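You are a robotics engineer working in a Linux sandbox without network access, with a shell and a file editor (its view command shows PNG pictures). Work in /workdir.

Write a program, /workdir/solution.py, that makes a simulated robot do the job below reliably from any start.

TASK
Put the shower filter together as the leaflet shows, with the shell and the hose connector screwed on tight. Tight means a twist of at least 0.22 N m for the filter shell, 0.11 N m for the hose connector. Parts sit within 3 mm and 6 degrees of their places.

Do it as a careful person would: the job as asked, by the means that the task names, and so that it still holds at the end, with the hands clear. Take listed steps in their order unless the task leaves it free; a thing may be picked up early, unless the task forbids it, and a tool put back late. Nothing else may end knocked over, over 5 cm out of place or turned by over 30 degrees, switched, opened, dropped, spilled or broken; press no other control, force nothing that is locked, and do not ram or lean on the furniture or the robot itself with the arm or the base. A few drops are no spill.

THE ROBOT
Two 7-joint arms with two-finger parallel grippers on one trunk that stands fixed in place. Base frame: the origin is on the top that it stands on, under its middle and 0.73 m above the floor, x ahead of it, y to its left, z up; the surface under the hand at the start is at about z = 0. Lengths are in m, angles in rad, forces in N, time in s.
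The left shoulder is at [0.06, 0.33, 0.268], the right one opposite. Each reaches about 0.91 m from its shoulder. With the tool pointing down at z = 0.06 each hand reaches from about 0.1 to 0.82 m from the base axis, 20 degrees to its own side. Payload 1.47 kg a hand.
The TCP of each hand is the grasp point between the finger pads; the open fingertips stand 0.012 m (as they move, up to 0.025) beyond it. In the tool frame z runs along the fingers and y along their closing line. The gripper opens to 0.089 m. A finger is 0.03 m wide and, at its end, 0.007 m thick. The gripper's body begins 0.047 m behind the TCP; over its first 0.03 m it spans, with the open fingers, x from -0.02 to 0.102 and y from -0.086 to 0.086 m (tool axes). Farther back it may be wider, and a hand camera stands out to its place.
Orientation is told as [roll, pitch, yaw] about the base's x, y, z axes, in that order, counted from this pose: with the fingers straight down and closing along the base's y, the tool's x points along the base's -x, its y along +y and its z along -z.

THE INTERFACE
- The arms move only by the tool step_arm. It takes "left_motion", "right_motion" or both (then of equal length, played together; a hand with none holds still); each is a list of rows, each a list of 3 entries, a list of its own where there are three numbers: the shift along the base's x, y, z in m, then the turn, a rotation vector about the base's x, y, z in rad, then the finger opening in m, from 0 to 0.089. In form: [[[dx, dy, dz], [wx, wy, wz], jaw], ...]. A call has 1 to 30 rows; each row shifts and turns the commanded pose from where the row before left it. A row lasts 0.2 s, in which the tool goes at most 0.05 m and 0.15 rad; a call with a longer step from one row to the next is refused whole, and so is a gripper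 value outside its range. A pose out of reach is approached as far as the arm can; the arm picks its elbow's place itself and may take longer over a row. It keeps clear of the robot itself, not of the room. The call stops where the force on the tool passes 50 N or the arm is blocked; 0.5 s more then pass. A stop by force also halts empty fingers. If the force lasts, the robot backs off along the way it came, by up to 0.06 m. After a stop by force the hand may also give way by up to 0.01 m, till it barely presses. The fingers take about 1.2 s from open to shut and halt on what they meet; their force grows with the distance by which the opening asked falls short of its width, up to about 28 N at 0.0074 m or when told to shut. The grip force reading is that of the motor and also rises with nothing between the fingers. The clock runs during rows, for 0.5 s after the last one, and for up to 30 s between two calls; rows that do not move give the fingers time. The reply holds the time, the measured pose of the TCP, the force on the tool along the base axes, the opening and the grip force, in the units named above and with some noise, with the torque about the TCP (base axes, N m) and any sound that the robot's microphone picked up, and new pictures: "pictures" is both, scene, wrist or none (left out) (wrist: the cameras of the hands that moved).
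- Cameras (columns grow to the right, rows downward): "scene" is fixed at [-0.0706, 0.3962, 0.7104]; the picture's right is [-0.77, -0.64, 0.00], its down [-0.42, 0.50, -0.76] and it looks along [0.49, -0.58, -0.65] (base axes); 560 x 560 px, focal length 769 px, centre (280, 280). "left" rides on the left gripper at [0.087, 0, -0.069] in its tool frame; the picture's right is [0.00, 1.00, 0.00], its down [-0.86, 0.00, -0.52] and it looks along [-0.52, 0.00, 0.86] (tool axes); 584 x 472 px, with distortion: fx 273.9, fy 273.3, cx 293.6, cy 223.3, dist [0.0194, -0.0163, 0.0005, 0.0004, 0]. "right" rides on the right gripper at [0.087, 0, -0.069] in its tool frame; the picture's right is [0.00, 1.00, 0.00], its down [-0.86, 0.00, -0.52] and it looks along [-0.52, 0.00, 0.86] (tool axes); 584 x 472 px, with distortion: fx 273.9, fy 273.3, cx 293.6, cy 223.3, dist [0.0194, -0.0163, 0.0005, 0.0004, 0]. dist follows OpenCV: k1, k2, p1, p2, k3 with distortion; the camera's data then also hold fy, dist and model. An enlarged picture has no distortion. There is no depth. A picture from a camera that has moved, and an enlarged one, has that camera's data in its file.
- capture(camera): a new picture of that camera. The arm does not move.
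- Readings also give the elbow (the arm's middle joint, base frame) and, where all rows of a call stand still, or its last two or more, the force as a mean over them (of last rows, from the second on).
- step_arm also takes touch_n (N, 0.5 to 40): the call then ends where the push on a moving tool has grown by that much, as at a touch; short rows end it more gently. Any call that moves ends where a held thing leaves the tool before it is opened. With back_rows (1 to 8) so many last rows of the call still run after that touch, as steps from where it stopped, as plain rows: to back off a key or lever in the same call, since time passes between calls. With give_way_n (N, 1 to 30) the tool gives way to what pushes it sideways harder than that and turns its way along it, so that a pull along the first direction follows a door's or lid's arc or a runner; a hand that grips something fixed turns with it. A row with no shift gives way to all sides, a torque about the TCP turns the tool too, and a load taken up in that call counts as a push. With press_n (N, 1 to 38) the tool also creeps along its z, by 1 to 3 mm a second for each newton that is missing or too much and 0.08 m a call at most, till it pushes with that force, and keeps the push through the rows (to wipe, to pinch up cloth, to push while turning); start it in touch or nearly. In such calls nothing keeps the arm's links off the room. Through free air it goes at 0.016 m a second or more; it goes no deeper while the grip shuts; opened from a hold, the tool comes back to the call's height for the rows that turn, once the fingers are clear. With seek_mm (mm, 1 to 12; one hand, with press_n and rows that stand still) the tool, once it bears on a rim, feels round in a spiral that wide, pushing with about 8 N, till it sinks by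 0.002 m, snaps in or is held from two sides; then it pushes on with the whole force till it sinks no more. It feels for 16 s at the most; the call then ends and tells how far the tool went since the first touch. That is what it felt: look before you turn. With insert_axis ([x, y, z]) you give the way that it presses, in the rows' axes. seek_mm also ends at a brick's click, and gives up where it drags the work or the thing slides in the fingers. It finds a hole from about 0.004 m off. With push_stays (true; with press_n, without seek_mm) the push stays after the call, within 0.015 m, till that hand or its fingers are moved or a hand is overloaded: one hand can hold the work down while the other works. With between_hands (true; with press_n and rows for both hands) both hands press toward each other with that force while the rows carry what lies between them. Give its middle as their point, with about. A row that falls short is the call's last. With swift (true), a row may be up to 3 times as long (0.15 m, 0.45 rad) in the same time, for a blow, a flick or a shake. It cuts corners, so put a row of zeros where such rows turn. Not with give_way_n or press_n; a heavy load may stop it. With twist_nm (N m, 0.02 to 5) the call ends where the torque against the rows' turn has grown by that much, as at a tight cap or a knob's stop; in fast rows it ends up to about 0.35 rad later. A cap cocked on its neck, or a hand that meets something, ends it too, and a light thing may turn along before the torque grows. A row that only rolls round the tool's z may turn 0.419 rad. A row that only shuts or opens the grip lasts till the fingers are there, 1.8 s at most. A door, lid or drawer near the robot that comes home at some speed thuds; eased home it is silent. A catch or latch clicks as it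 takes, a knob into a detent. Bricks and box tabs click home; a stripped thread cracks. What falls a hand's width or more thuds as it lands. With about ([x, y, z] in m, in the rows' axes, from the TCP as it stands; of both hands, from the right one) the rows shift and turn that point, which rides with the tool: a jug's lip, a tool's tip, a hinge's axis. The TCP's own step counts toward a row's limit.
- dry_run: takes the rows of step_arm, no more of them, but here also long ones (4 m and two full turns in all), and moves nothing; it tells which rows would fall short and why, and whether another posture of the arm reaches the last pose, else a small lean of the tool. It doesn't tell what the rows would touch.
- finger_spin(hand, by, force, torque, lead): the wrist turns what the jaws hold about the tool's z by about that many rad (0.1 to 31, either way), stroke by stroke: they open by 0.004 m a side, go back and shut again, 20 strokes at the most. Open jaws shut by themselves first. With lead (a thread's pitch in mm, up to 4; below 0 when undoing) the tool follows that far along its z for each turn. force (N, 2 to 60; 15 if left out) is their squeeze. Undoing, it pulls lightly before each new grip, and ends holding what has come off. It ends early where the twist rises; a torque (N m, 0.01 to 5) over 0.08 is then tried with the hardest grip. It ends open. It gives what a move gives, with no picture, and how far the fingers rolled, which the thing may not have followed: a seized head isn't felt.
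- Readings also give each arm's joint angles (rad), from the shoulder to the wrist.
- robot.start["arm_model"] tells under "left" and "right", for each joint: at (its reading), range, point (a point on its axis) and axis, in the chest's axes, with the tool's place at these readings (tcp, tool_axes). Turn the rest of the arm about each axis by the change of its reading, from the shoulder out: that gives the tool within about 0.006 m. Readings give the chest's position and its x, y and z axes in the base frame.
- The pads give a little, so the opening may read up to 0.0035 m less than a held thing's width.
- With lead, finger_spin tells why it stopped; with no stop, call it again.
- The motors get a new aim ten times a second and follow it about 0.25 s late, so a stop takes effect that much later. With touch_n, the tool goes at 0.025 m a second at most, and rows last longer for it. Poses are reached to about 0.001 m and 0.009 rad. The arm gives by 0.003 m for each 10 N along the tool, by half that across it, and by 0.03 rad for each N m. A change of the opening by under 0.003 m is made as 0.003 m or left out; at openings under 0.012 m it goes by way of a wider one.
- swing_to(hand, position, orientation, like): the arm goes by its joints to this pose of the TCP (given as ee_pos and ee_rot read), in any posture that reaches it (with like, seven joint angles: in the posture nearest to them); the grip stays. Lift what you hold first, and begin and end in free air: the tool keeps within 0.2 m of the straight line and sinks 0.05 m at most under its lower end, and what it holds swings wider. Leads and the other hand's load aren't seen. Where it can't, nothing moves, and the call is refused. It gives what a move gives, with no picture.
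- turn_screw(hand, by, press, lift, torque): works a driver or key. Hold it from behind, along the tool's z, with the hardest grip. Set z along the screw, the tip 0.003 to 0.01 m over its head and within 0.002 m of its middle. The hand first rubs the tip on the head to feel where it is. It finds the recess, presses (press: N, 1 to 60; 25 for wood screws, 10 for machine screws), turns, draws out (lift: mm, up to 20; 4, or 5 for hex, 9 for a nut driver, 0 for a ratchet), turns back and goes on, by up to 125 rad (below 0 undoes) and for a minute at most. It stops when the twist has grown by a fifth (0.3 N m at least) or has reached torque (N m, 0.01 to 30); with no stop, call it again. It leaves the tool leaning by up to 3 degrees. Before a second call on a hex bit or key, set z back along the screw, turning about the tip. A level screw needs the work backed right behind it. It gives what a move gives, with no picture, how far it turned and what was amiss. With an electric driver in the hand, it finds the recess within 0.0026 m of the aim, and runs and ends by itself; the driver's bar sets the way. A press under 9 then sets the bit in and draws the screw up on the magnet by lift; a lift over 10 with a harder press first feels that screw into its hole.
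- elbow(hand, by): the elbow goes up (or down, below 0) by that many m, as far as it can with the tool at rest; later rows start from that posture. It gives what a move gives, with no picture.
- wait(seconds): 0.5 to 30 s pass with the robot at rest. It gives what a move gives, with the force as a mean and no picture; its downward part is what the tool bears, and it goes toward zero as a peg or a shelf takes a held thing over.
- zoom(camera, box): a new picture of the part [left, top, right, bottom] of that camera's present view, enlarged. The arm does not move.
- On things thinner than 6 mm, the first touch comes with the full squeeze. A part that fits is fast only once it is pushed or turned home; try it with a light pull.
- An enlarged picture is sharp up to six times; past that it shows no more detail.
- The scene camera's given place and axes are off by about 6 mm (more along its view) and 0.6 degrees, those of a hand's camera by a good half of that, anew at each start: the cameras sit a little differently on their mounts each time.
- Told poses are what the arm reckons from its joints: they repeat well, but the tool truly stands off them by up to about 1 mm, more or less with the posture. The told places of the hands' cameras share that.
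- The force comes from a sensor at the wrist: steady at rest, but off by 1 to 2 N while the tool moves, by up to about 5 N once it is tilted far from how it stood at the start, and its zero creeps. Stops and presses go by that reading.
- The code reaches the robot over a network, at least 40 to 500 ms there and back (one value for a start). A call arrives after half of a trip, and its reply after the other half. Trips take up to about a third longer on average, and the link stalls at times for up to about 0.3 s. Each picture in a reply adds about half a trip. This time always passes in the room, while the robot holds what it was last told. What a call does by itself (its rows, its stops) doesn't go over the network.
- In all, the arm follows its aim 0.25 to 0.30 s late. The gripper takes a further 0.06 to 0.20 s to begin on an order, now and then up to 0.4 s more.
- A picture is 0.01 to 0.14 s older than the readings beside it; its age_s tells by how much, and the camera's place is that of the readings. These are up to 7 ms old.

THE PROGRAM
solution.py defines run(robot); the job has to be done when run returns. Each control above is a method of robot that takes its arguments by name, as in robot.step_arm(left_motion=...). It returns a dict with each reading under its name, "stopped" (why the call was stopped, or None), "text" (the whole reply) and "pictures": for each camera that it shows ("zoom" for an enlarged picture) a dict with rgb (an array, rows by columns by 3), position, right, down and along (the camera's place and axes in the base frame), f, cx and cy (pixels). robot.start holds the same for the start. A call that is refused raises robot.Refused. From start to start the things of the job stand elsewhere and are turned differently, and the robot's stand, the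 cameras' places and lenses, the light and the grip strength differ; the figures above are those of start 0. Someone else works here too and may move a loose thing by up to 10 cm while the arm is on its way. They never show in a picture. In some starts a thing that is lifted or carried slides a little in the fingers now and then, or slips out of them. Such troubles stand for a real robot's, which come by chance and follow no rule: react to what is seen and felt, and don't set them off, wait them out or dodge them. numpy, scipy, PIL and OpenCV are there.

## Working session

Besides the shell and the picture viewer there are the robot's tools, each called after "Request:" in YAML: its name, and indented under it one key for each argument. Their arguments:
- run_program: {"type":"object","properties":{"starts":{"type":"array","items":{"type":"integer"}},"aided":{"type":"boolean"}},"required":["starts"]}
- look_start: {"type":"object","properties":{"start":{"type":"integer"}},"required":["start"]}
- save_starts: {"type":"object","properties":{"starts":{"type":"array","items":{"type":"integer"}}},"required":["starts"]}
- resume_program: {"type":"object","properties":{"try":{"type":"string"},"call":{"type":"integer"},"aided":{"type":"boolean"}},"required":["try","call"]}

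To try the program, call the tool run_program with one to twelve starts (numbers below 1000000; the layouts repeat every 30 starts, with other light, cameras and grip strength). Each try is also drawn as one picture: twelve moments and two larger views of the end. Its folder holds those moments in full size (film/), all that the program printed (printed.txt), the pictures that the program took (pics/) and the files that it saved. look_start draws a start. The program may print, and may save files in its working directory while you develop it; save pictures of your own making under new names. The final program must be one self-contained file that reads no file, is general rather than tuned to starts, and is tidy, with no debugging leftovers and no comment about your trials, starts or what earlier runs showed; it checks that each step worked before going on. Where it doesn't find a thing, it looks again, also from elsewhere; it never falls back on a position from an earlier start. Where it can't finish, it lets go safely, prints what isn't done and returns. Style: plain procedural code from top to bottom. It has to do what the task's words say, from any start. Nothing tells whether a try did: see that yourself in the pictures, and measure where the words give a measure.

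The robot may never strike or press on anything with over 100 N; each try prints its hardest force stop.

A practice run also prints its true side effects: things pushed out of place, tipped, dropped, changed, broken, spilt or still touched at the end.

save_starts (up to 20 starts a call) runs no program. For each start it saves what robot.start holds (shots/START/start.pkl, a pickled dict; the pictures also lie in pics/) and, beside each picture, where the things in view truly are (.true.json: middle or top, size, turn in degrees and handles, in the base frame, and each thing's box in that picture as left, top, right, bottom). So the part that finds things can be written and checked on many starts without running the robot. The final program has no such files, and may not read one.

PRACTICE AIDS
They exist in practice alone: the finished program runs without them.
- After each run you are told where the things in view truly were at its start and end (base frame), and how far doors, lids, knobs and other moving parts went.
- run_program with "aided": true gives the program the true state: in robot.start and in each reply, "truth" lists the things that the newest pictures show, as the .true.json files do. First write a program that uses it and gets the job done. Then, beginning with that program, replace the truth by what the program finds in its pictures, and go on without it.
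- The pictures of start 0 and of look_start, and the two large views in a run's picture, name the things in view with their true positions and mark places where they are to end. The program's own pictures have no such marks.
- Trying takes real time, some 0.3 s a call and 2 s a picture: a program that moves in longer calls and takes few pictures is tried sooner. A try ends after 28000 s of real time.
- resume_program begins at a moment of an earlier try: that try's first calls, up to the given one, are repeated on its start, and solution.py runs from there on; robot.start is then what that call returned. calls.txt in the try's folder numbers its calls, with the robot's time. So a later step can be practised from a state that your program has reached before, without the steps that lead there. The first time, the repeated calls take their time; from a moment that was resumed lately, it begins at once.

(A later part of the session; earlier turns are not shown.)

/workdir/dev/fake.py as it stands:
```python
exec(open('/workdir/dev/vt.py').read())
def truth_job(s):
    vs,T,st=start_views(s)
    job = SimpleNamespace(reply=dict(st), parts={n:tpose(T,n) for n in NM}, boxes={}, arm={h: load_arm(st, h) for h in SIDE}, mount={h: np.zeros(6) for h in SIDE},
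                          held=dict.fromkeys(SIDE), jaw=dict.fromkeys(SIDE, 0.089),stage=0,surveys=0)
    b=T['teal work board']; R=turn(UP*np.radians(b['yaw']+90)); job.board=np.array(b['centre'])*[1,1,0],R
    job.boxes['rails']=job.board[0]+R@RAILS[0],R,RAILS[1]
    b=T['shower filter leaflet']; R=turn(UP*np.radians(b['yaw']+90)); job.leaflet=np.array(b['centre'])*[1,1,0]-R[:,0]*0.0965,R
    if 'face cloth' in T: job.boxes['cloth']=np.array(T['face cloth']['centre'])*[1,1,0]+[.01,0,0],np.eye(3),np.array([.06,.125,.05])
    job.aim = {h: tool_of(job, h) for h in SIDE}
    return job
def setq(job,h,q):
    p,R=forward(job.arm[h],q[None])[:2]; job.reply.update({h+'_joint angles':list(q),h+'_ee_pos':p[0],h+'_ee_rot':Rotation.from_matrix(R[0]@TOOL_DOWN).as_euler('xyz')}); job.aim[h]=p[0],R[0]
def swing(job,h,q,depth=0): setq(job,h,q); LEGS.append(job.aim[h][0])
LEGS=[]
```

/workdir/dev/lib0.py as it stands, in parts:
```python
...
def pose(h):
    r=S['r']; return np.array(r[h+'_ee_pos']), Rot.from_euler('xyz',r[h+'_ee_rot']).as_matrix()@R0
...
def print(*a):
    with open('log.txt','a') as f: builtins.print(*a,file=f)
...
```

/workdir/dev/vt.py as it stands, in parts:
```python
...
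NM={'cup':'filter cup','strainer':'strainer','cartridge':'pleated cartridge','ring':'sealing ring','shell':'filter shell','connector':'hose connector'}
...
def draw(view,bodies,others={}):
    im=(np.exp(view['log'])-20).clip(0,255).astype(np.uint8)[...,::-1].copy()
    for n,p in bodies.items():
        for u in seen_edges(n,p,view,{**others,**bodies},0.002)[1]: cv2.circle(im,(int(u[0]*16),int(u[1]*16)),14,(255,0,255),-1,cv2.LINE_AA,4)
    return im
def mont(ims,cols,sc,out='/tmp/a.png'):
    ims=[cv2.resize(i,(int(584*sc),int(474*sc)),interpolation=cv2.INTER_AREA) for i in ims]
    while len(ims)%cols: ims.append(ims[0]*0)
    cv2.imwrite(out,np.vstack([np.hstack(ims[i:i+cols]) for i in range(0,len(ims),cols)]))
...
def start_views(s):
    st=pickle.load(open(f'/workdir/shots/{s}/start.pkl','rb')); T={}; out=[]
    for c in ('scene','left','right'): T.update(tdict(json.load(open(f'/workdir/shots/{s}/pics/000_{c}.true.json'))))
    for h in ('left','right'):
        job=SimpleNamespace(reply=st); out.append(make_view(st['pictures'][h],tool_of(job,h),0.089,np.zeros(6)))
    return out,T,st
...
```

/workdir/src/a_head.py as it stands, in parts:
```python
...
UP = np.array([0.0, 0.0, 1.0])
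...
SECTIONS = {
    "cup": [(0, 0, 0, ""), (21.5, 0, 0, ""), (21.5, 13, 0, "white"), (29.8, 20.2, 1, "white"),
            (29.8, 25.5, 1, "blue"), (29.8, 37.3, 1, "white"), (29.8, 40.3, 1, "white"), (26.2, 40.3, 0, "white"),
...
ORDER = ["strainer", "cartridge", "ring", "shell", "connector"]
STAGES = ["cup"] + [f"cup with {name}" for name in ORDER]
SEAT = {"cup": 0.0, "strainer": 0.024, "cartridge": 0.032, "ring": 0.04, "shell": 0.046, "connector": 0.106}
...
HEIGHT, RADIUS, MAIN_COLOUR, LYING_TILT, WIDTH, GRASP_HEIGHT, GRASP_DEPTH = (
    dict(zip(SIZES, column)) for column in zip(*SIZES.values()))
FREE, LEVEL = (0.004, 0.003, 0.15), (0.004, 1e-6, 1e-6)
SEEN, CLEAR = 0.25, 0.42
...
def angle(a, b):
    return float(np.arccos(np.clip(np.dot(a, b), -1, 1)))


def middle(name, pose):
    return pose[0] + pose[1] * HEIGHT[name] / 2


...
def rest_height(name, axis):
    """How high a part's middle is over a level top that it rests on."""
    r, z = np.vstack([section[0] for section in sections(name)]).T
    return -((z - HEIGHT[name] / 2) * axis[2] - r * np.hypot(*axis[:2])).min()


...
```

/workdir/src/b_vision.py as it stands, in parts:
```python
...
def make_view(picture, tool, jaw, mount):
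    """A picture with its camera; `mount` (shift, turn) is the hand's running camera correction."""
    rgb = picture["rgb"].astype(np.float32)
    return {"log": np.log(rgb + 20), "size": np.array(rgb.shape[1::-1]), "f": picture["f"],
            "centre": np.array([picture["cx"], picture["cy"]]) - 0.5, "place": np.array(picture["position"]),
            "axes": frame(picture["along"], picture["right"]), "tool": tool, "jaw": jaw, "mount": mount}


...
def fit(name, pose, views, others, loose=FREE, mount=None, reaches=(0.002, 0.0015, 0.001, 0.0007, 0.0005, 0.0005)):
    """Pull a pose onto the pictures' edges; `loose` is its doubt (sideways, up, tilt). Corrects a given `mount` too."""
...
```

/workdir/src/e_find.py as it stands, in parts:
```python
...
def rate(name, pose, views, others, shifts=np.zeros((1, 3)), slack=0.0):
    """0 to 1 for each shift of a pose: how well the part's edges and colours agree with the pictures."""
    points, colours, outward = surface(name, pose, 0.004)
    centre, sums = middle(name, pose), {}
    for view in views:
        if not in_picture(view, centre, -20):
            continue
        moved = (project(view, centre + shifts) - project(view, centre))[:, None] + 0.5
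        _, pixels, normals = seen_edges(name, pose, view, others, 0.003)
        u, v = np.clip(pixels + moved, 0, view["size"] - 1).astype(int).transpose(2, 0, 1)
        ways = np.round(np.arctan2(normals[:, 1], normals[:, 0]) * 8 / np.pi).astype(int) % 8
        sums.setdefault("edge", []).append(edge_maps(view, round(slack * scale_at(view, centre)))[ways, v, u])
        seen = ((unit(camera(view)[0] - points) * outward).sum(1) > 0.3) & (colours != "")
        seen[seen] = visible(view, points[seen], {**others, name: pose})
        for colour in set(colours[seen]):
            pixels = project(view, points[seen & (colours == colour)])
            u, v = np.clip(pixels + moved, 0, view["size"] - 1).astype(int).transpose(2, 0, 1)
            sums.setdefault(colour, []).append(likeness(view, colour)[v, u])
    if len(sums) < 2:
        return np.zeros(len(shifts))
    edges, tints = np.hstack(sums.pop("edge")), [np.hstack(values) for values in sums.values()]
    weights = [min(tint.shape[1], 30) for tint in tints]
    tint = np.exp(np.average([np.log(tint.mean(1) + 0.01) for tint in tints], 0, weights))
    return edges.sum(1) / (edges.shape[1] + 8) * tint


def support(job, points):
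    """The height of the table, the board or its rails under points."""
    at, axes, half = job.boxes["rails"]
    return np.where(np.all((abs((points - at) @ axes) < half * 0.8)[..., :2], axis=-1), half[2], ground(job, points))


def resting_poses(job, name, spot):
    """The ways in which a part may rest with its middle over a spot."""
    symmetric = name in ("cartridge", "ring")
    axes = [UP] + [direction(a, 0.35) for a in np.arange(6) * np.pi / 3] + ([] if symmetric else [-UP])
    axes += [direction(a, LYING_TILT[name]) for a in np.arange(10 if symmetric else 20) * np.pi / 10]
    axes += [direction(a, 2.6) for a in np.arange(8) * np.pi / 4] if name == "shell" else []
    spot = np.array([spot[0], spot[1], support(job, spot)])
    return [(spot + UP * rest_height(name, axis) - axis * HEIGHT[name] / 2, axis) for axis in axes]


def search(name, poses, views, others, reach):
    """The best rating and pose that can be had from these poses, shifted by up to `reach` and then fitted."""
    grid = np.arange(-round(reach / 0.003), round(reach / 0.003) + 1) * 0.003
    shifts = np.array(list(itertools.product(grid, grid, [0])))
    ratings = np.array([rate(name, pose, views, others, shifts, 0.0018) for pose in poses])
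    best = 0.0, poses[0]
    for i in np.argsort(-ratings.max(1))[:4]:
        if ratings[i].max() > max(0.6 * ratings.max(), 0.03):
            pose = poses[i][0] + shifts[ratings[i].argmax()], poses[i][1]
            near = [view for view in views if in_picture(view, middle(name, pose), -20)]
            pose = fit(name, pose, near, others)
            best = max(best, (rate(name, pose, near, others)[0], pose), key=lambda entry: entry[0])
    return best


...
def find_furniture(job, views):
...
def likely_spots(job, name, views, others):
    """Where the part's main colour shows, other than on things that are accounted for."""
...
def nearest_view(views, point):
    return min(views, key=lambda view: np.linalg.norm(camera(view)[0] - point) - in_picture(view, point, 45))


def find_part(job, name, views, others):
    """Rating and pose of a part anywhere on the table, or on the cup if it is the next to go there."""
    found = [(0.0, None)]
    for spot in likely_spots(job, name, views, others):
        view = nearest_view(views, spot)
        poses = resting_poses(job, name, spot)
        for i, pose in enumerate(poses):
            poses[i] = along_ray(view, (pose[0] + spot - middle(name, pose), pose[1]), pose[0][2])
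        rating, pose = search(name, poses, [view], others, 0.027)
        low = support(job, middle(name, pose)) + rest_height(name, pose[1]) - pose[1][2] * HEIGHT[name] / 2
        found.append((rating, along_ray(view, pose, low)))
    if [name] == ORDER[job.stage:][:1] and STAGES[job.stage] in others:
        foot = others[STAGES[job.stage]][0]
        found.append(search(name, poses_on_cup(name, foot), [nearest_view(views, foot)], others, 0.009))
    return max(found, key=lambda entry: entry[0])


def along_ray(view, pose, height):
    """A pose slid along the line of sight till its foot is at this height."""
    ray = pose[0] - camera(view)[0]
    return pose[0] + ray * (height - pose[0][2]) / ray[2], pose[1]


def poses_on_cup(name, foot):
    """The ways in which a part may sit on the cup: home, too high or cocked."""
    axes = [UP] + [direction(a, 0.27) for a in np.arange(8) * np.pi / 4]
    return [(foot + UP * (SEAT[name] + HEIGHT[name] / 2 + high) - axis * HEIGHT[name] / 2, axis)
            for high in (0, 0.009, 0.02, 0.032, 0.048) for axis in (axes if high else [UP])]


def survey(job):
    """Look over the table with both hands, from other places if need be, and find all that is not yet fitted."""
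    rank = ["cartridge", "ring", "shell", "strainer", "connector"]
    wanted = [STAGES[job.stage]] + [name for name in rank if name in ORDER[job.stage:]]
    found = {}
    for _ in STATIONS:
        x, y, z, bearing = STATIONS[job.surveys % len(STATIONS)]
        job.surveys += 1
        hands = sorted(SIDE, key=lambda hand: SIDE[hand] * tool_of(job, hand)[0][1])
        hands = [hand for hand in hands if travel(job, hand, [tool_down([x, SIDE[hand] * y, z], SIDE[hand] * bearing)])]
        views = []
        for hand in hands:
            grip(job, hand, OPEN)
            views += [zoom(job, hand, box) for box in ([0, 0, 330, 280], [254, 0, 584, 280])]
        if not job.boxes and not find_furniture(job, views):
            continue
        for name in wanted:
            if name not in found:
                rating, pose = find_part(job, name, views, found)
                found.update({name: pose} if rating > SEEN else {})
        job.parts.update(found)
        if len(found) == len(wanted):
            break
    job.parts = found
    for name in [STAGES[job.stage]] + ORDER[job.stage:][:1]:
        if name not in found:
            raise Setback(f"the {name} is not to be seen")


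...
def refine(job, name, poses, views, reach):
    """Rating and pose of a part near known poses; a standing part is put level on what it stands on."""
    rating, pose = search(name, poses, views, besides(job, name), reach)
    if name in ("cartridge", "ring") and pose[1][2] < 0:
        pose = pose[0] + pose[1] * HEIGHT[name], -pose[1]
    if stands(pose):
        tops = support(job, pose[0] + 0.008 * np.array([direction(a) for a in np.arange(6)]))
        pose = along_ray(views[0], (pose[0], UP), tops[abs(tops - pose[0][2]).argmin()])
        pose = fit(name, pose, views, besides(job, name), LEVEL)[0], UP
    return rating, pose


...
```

View /tmp/a.png

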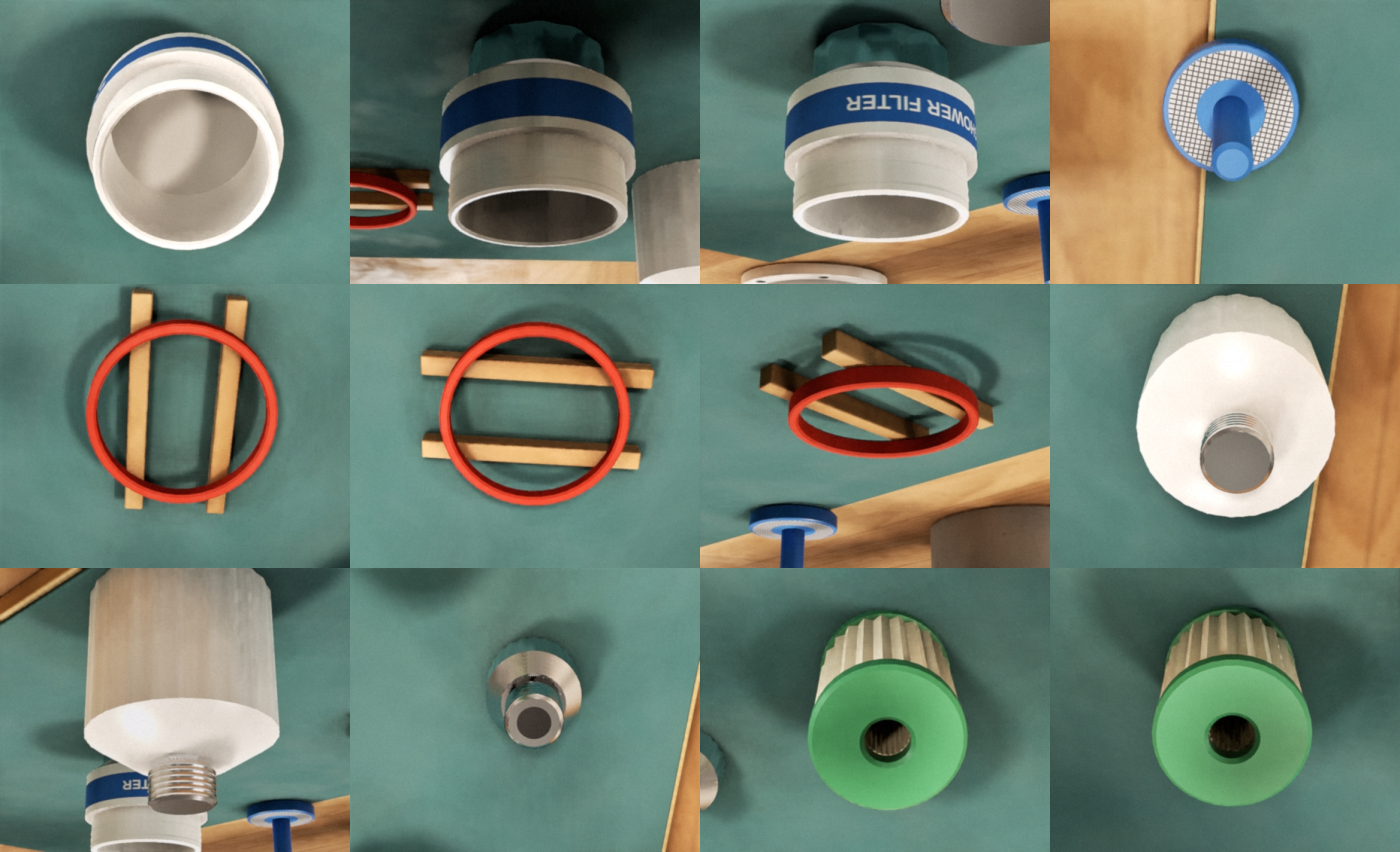

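```bash
cd /workdir && python - <<'E'
import re
p='src/a_head.py'; s=open(p).read()
s=s.replace('''"cup": [(0, 0, 0, ""), (21.5, 0, 0, ""), (21.5, 13, 0, "white"),''','''"cup": [(0, 0, 0, ""), (21.5, 0, 0, ""), (21.5, 13, 1, "white"),''')
open(p,'w').write(s)
p='src/e_find.py'; s=open(p).read()
s=s.replace('''    return edges.sum(1) / (edges.shape[1] + 8) * tint
''','''    likely = 0.6 if pose[1][2] < -0.6 and name not in SYMMETRIC else 1.0
    return edges.sum(1) / (edges.shape[1] + 8) * tint * likely
''')
s=s.replace('''    symmetric = name in ("cartridge", "ring")
''','''    symmetric = name in SYMMETRIC
''').replace('''if name in ("cartridge", "ring") and pose''','''if name in SYMMETRIC and pose''')
open(p,'w').write(s)
p='src/a_head.py'; s=open(p).read()
s=s.replace('''STAGES = [''','''SYMMETRIC = ["cartridge", "ring"]
STAGES = [''')
open(p,'w').write(s)
E
python dev/tdet.py runs/016_start{0,2,12,17,24,26}; grep -v "^grip\|^go" runs/011_start27/log.txt | tail -45 | cut -c1-220
```

```text
0 True board [-3.43 -1.26] -0.7 leaf [ -4. -10.] 0.0 0.0 (array([0.48, 0.39, 0.  ]), array([0.06, 0.12, 0.05])) 0.8s
    cup       0.72 [ 1.03 -1.03  0.93] tilt 21/18 2.3s
    cartridge 0.78 [-5.76 -3.24  0.99] tilt 3/0 1.1s
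    ring      0.76 [-8.02 -3.88  0.04] tilt 1/0 1.2s
    shell     0.81 [-5.41 -3.91 -0.07] tilt 1/0 2.4s
    strainer  0.58 [-6.32 -2.63  0.3 ] tilt 1/0 1.7s
    connector 0.38 [-3.72 -5.02  1.06] tilt 102/109 1.1s
2 True board [1.11 4.59] 0.0 leaf [-1.08  3.94] -2.0 -2.0 (array([0.47, 0.5 , 0.  ]), array([0.07, 0.13, 0.05])) 0.7s
    cup       0.80 [1.32 8.44 0.35] tilt 1/0 2.8s
    cartridge 0.72 [-0.38  1.21  1.46] tilt 4/0 1.5s
    ring      0.68 [ 1.86 -0.36  0.56] tilt 2/0 1.0s
    shell     0.75 [ 0.51  0.27 -0.3 ] tilt 0/0 2.5s
    strainer  0.68 [1.24 8.61 0.24] tilt 1/0 1.6s
    connector 0.50 [3.06 8.69 0.86] tilt 6/0 1.1s
12 True board [-0.32 -3.94] 0.1 leaf [0.87 1.31] 1.0 0.0 (array([0.47, 0.49, 0.  ]), array([0.06, 0.12, 0.05])) 0.7s
    cup       0.74 [-0.77  2.36  4.9 ] tilt 16/0 2.7s
    cartridge 0.76 [-3.11 -3.12  1.48] tilt 4/0 1.2s
    ring      0.70 [-1.97  4.11  1.45] tilt 3/0 1.1s
    shell     0.81 [ 1.52  4.37 -0.47] tilt 0/0 2.5s
    strainer  0.68 [-3.36  8.42  0.27] tilt 1/0 1.6s
    connector 0.47 [ 0.9   7.18 -0.27] tilt 1/0 1.2s
17 True board [-3.22  4.08] -0.1 leaf [-3.  7.] 0.0 0.0 (array([0.47, 0.54, 0.  ]), array([0.06, 0.12, 0.05])) 0.7s
    cup       0.62 [   1.28 -416.15   14.03] tilt 17/90 2.6s
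    cartridge 0.67 [-3.48 -0.11  0.52] tilt 1/0 1.1s
    ring      0.77 [-5.68  8.43  0.11] tilt 1/0 1.4s
    shell     0.68 [-1.68  4.06  0.81] tilt 3/0 2.4s
    strainer  0.40 [-2.47  0.29  0.06] tilt 23/24 1.8s
    connector 0.55 [-10.32 177.58 -13.72] tilt 100/0 1.4s
24 True board [-1.5 -1. ] 0.0 leaf [-3.01  3.32] 0.0 -1.0 (array([0.42, 0.5 , 0.  ]), array([0.06, 0.12, 0.05])) 0.8s
    cup       0.78 [-2.21 -2.19  0.06] tilt 0/0 2.8s
    cartridge 0.63 [-2.72  2.73  0.27] tilt 1/0 1.5s
    ring      0.75 [-2.01 -3.09  0.59] tilt 2/0 1.2s
    shell     0.80 [-1.36 -2.47 -0.23] tilt 1/0 2.7s
    strainer  0.42 [-3.52 -2.99  0.14] tilt 19/18 1.7s
    connector 0.50 [-2.   -1.61 -0.47] tilt 0/0 1.1s
26 True board [-1.  -5.5] 0.0 leaf [ 0.38 -5.79] 3.0 2.0 (array([0.47, 0.39, 0.  ]), array([0.06, 0.12, 0.05])) 0.8s
    cup       0.73 [ 3.28 -2.5   0.35] tilt 1/0 2.5s
    cartridge 0.63 [-6.52 -5.4   0.16] tilt 0/0 1.2s
    ring      0.76 [ 4.17 -2.44  0.54] tilt 2/0 1.2s
    shell     0.75 [ 4.68 -3.55 -0.23] tilt 1/0 2.6s
    strainer  0.60 [-6.31 -4.96  0.48] tilt 1/0 1.8s
    connector 0.46 [ 4.18 -3.23 -0.41] tilt 0/0 1.4s
step r 197 | 304.1 19.5 83.8 | 0.00 0.00 -2.50 |F 0.1 -3.7 24.4 |Mz 0.06 w58.9 g27
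   TRUE hell [0.304, 0.018, 0.096] 180.0 1  cup [0.305, 0.019, 0.038] -116.0 1
step r 199 | 304.0 19.2 83.3 | 0.00 0.00 2.77 |F -0.3 -5.9 24.5 |Mz 0.05 w58.9 g28
   TRUE hell [0.304, 0.019, 0.096] 122.0 1  cup [0.304, 0.019, 0.038] -115.0 1
step r 213 | 300.0 15.9 140.3 | -0.00 0.00 -0.50 |F -0.3 0.0 0.4 |Mz 0.0 w80.0 g0
   TRUE hell [0.304, 0.019, 0.097] -65.0 0  cup [0.304, 0.019, 0.038] -114.0 0
swing r 216 | 360.1 106.3 179.6 | -0.00 0.00 -0.50 |F -0.4 -0.2 0.1 |Mz 0.01 w80.0 g0
   TRUE hose connector [0.304, 0.019, 0.16] 156.0 0
   TRUE filter shell [0.304, 0.019, 0.097] -65.0 0
step r 229 | 304.2 18.3 151.5 | -0.00 0.00 -0.50 |F -0.3 -0.2 0.4 |Mz 0.01 w30.1 g28 stopped in row 6 (right hand): TOUCH
   TRUE ctor [0.304, 0.019, 0.142] 156.0 1  cup [0.304, 0.018, 0.038] -113.0 0
step r 232 | 305.1 19.6 151.5 | -0.01 0.00 -0.50 |F -2.0 -2.5 8.8 |Mz 0.03 w29.4 g28
   TRUE ctor [0.305, 0.02, 0.142] 156.0 1  cup [0.304, 0.019, 0.038] -113.0 1
step r 234 | 304.4 19.7 151.4 | -0.00 -0.00 -1.50 |F -1.9 -1.9 6.4 |Mz 0.02 w29.4 g28
   TRUE ctor [0.305, 0.021, 0.142] 99.0 1  cup [0.304, 0.02, 0.038] -115.0 1
step r 236 | 304.9 20.5 151.2 | 0.00 0.00 -2.50 |F -2.3 -0.4 7.4 |Mz 0.02 w29.4 g28
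   TRUE ctor [0.308, 0.021, 0.141] 42.0 2  cup [0.304, 0.02, 0.039] -118.0 2
step r 238 | 304.5 20.5 150.8 | -0.00 0.00 2.78 |F -1.7 0.2 6.6 |Mz 0.03 w29.4 g28
   TRUE ctor [0.307, 0.02, 0.141] -15.0 2  cup [0.304, 0.021, 0.039] -122.0 2
step r 250 | 303.7 20.3 145.8 | -0.00 -0.01 -1.50 |F -2.9 -1.9 8.8 |Mz 0.03 w29.1 g27
   TRUE ctor [0.305, 0.023, 0.141] -72.0 1  cup [0.304, 0.022, 0.038] -123.0 1
step r 252 | 303.0 20.8 145.8 | -0.00 -0.01 -2.50 |F -4.0 0.1 8.2 |Mz 0.04 w29.1 g28
   TRUE ctor [0.306, 0.022, 0.14] -130.0 1  cup [0.305, 0.022, 0.038] -124.0 1
step r 254 | 304.2 21.2 145.6 | -0.01 -0.01 2.79 |F -2.8 1.5 9.0 |Mz 0.0 w29.1 g28
   TRUE ctor [0.308, 0.02, 0.14] 173.0 2  cup [0.305, 0.022, 0.039] -127.0 2
step r 266 | 305.1 22.0 142.1 | 0.01 0.01 -1.49 |F -6.4 -4.7 24.6 |Mz 0.06 w29.4 g28
   TRUE ctor [0.306, 0.024, 0.139] 116.0 1  cup [0.305, 0.023, 0.038] -128.0 1
step r 268 | 305.2 22.9 141.6 | 0.00 0.02 -2.50 |F -5.1 -2.6 22.8 |Mz 0.03 w29.4 g28
   TRUE ctor [0.308, 0.024, 0.139] 58.0 1  cup [0.306, 0.023, 0.038] -130.0 1
step r 270 | 305.6 24.1 141.0 | -0.00 0.01 2.78 |F -5.2 -1.6 26.3 |Mz -0.01 w29.4 g28
   TRUE ctor [0.309, 0.023, 0.139] 0.0 1  cup [0.306, 0.024, 0.038] -133.0 1
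step r 282 | 305.4 22.8 137.1 | 0.01 0.00 -1.50 |F -5.7 -3.5 23.8 |Mz 0.04 w40.3 g26
   TRUE ctor [0.308, 0.025, 0.14] 105.0 1  cup [0.306, 0.024, 0.038] -133.0 1
step r 284 | 305.5 24.1 136.9 | 0.00 0.01 -2.50 |F -5.8 -1.1 25.2 |Mz 0.01 w39.7 g24
   TRUE ctor [0.31, 0.025, 0.139] 48.0 2  cup [0.307, 0.025, 0.038] -134.0 2
step r 286 | 305.4 25.0 137.4 | -0.01 -0.00 2.79 |F -5.6 -0.1 26.3 |Mz 0.01 w37.8 g24
   TRUE ctor [0.309, 0.025, 0.139] -8.0 1  cup [0.307, 0.025, 0.038] -136.0 1
step r 299 | 305.6 24.0 134.0 | 0.02 0.01 -1.51 |F -5.3 -1.5 23.7 |Mz 0.05 w47.7 g23
   TRUE ctor [0.309, 0.026, 0.139] 105.0 1  cup [0.308, 0.025, 0.038] -135.0 1
step r 302 | 305.7 25.0 134.0 | 0.01 0.01 -2.51 |F -5.1 1.1 23.9 |Mz 0.02 w46.7 g27
   TRUE ctor [0.309, 0.025, 0.139] 48.0 1  cup [0.308, 0.025, 0.038] -136.0 1
step r 304 | 306.2 24.8 134.1 | -0.00 0.00 2.77 |F -4.2 0.4 25.2 |Mz 0.02 w44.8 g27
   TRUE ctor [0.308, 0.024, 0.138] -9.0 0  cup [0.308, 0.025, 0.038] -137.0 0
step r 318 | 304.1 18.5 189.1 | 0.02 -0.01 -0.50 |F -0.6 -0.6 0.3 |Mz 0.01 w49.9 g0
   TRUE ctor [0.309, 0.025, 0.14] 157.0 0  cup [0.309, 0.025, 0.038] -135.0 0
```

```bash
cd /workdir && python - <<'E'
p='src/e_find.py'; s=open(p).read()
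a=s.index('def find_part('); b=s.index('def along_ray(')
s=s[:a]+'''def guesses_on_table(job, name, views, others):
    """Rating, pose and name for each place on the table where a part may be."""
    for spot in likely_spots(job, name, views, others):
        view = nearest_view(views, spot)
        poses = [along_ray(view, (pose[0] + spot - middle(name, pose), pose[1]), pose[0][2])
                 for pose in resting_poses(job, name, spot)]
        rating, pose = search(name, poses, [view], others, 0.027, RESTING)
        low = support(job, middle(name, pose)) + rest_height(name, pose[1]) - pose[1][2] * HEIGHT[name] / 2
        yield rating, along_ray(view, pose, low), name


def find_parts(job, views, found):
    """Add to `found` the parts that the pictures show; of two that claim one place, the likelier gets it."""
    cup, loose, ratings = STAGES[job.stage], ORDER[job.stage:], dict.fromkeys(found, 1.0)
    for group in (STAGES[job.stage:job.stage + 2] + ["cartridge", "shell"], ["ring", "strainer", "connector"]):
        names = [name for name in group if (cup not in found if name in STAGES else name in loose and name not in found)]
        guesses = [guess for name in names for guess in guesses_on_table(job, name, views, found)]
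        for rating, pose, name in sorted(guesses, key=lambda guess: -guess[0]):
            apart = all(np.hypot(*(middle(name, pose) - middle(*body))[:2]) > 0.03 for body in found.items())
            name = cup if name in STAGES else name
            if rating > SEEN and apart and name not in found:
                found[name], ratings[name] = pose, rating
    if loose and cup in found:
        name, foot = loose[0], found[cup][0]
        others = {other: pose for other, pose in found.items() if other != name}
        rating, pose = search(name, poses_on_cup(name, foot), [nearest_view(views, foot)], others, 0.009, RESTING)
        if rating > ratings.get(name, SEEN):
            found[name] = pose


'''+s[b:]
s=s.replace('''    rank = ["cartridge", "ring", "shell", "strainer", "connector"]
    wanted = [STAGES[job.stage]] + [name for name in rank if name in ORDER[job.stage:]]
    found = {}
''','''    wanted, found = [STAGES[job.stage]] + ORDER[job.stage:], {}
''')
s=s.replace('''        for name in wanted:
            if name not in found:
                rating, pose = find_part(job, name, views, found)
                found.update({name: pose} if rating > SEEN else {})
''','''        find_parts(job, views, found)
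''')
s=s.replace("for name in [STAGES[job.stage]] + ORDER[job.stage:][:1]:","for name in wanted[:2]:")
s=s.replace("def search(name, poses, views, others, reach):","def search(name, poses, views, others, reach, loose=FREE):").replace("pose = fit(name, pose, near, others)","pose = fit(name, pose, near, others, loose)")
open(p,'w').write(s)
p='src/a_head.py'; s=open(p).read()
s=s.replace("FREE, LEVEL = (0.004, 0.003, 0.15), (0.004, 1e-6, 1e-6)","FREE, RESTING, LEVEL = (0.004, 0.003, 0.15), (0.004, 0.0005, 0.15), (0.004, 1e-6, 1e-6)")
open(p,'w').write(s)
E
cat > dev/tdet.py <<'E'
exec(open('dev/fake.py').read())
ims=[]
_g=guesses_on_table
def guesses_on_table(job,name,views,others):
    out=list(_g(job,name,views,others)); G[name]=sorted([round(float(g[0]),2) for g in out])[::-1][:4]; return out
for d in sys.argv[1:]:
    s=int(d.split('start')[1]); pics=pickle.load(open(d+'/pics.pkl','rb')); G={}
    tj=truth_job(s%30); job=truth_job(s%30); job.parts={}; job.boxes={}; T=start_views(s%30)[1]
    views=[make_view(z,z['tcp'],0.089,np.zeros(6)) for z in pics]
    t=time.time(); ok=find_furniture(job,views)
    find_parts(job,views,job.parts); print(s,ok,'%.1fs'%(time.time()-t),G['cup with strainer'])
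    for n,p in job.parts.items():
        print('    %-9s'%n,G[n],(middle(n,p)-T[NM[n]]['centre'])*1000,'tilt %.0f/%d'%(np.degrees(angle(p[1],UP)),T[NM[n]]['tilt']))
    for v in views: ims.append(draw(v,job.parts))
mont(ims[:8],4,0.8)
E
python dev/tdet.py runs/016_start{17,0,2,12,24,26}
```

```text
17 True 14.9s [0.48, 0.11, 0.08, 0.05]
    shell     [0.81, 0.3, 0.05, 0.04] [-4.8   7.23  0.04] tilt 1/0
    cartridge [0.66, 0.03, 0.0, 0.0] [-3.42 -0.21  0.56] tilt 1/0
    cup       [0.62, 0.54, 0.09, 0.06] [-2.89 -0.47  0.96] tilt 91/90
    ring      [0.77, 0.06, 0.04, 0.03] [-5.69  8.42  0.1 ] tilt 1/0
    connector [0.49, 0.3, 0.18, 0.18] [-2.37  0.52  0.08] tilt 2/0
    strainer  [0.4, 0.05, 0.0, 0.0] [-2.48  0.26  0.05] tilt 23/24
0 True 13.7s [0.44, 0.16, 0.15, 0.05]
    shell     [0.82, 0.6, 0.2, 0.04] [-5.39 -3.94 -0.16] tilt 1/0
    cartridge [0.78, 0.03, 0.0, 0.0] [-5.75 -3.26  0.98] tilt 3/0
    cup       [0.72, 0.59, 0.14, 0.08] [0.1  0.45 0.62] tilt 20/18
    ring      [0.76, 0.14, 0.12, 0.05] [-7.99 -3.87  0.07] tilt 1/0
    strainer  [0.59, 0.05, 0.0, 0.0] [-6.32 -2.63  0.32] tilt 1/0
    connector [0.38, 0.1, 0.08, 0.0] [-3.73 -4.98  1.06] tilt 102/109
2 True 15.2s [0.44, 0.42, 0.14, 0.04]
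    cup       [0.8, 0.6, 0.1, 0.05] [1.33 8.44 0.36] tilt 1/0
    shell     [0.75, 0.68, 0.05, 0.05] [ 0.45  0.29 -0.41] tilt 0/0
    cartridge [0.72, 0.04, 0.03, 0.02] [-0.39  1.27  1.48] tilt 4/0
    strainer  [0.68, 0.04, 0.03, 0.02] [1.22 8.63 0.21] tilt 1/0
    ring      [0.68, 0.09, 0.02, 0.0] [ 1.84 -0.38  0.52] tilt 2/0
    connector [0.5, 0.28, 0.25, 0.14] [3.06 8.69 0.86] tilt 6/0
12 True 15.1s [0.46, 0.41, 0.14, 0.03]
    shell     [0.8, 0.62, 0.07, 0.06] [ 1.61  4.49 -0.27] tilt 0/0
    cartridge [0.76, 0.03, 0.0, 0.0] [-3.17 -3.17  1.5 ] tilt 4/0
    cup       [0.75, 0.6, 0.12, 0.05] [-0.81  2.17  4.97] tilt 17/0
    ring      [0.7, 0.04, 0.04, 0.0] [-1.97  4.21  1.44] tilt 3/0
    strainer  [0.68, 0.04, 0.0, 0.0] [-3.38  8.43  0.26] tilt 1/0
    connector [0.48, 0.31, 0.21, 0.12] [ 0.91  7.16 -0.26] tilt 1/0
24 True 14.9s [0.42, 0.36, 0.08, 0.06]
    shell     [0.8, 0.54, 0.08, 0.04] [-1.36 -2.46 -0.24] tilt 1/0
    cup       [0.79, 0.56, 0.07, 0.05] [-2.2  -2.19  0.05] tilt 0/0
    cartridge [0.61, 0.04, 0.03, 0.02] [-2.76  2.61  0.22] tilt 1/0
    ring      [0.75, 0.07, 0.07, 0.02] [-2.   -3.08  0.59] tilt 2/0
    connector [0.5, 0.08, 0.06, 0.04] [-1.99 -1.62 -0.45] tilt 0/0
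    strainer  [0.43, 0.05, 0.0, 0.0] [-3.54 -2.98  0.15] tilt 19/18
26 True 14.1s [0.4, 0.36, 0.15, 0.04]
    shell     [0.75, 0.51, 0.06, 0.05] [ 4.68 -3.54 -0.23] tilt 1/0
    cup       [0.73, 0.53, 0.11, 0.05] [ 3.28 -2.52  0.38] tilt 1/0
    cartridge [0.62, 0.0, 0.0, 0.0] [-6.61 -5.41  0.26] tilt 1/0
    ring      [0.77, 0.02, 0.02, 0.0] [ 4.14 -2.46  0.48] tilt 2/0
    strainer  [0.6, 0.03, 0.03, 0.03] [-6.32 -4.97  0.48] tilt 1/0
    connector [0.46, 0.1, 0.09, 0.07] [ 4.18 -3.23 -0.42] tilt 0/0
```

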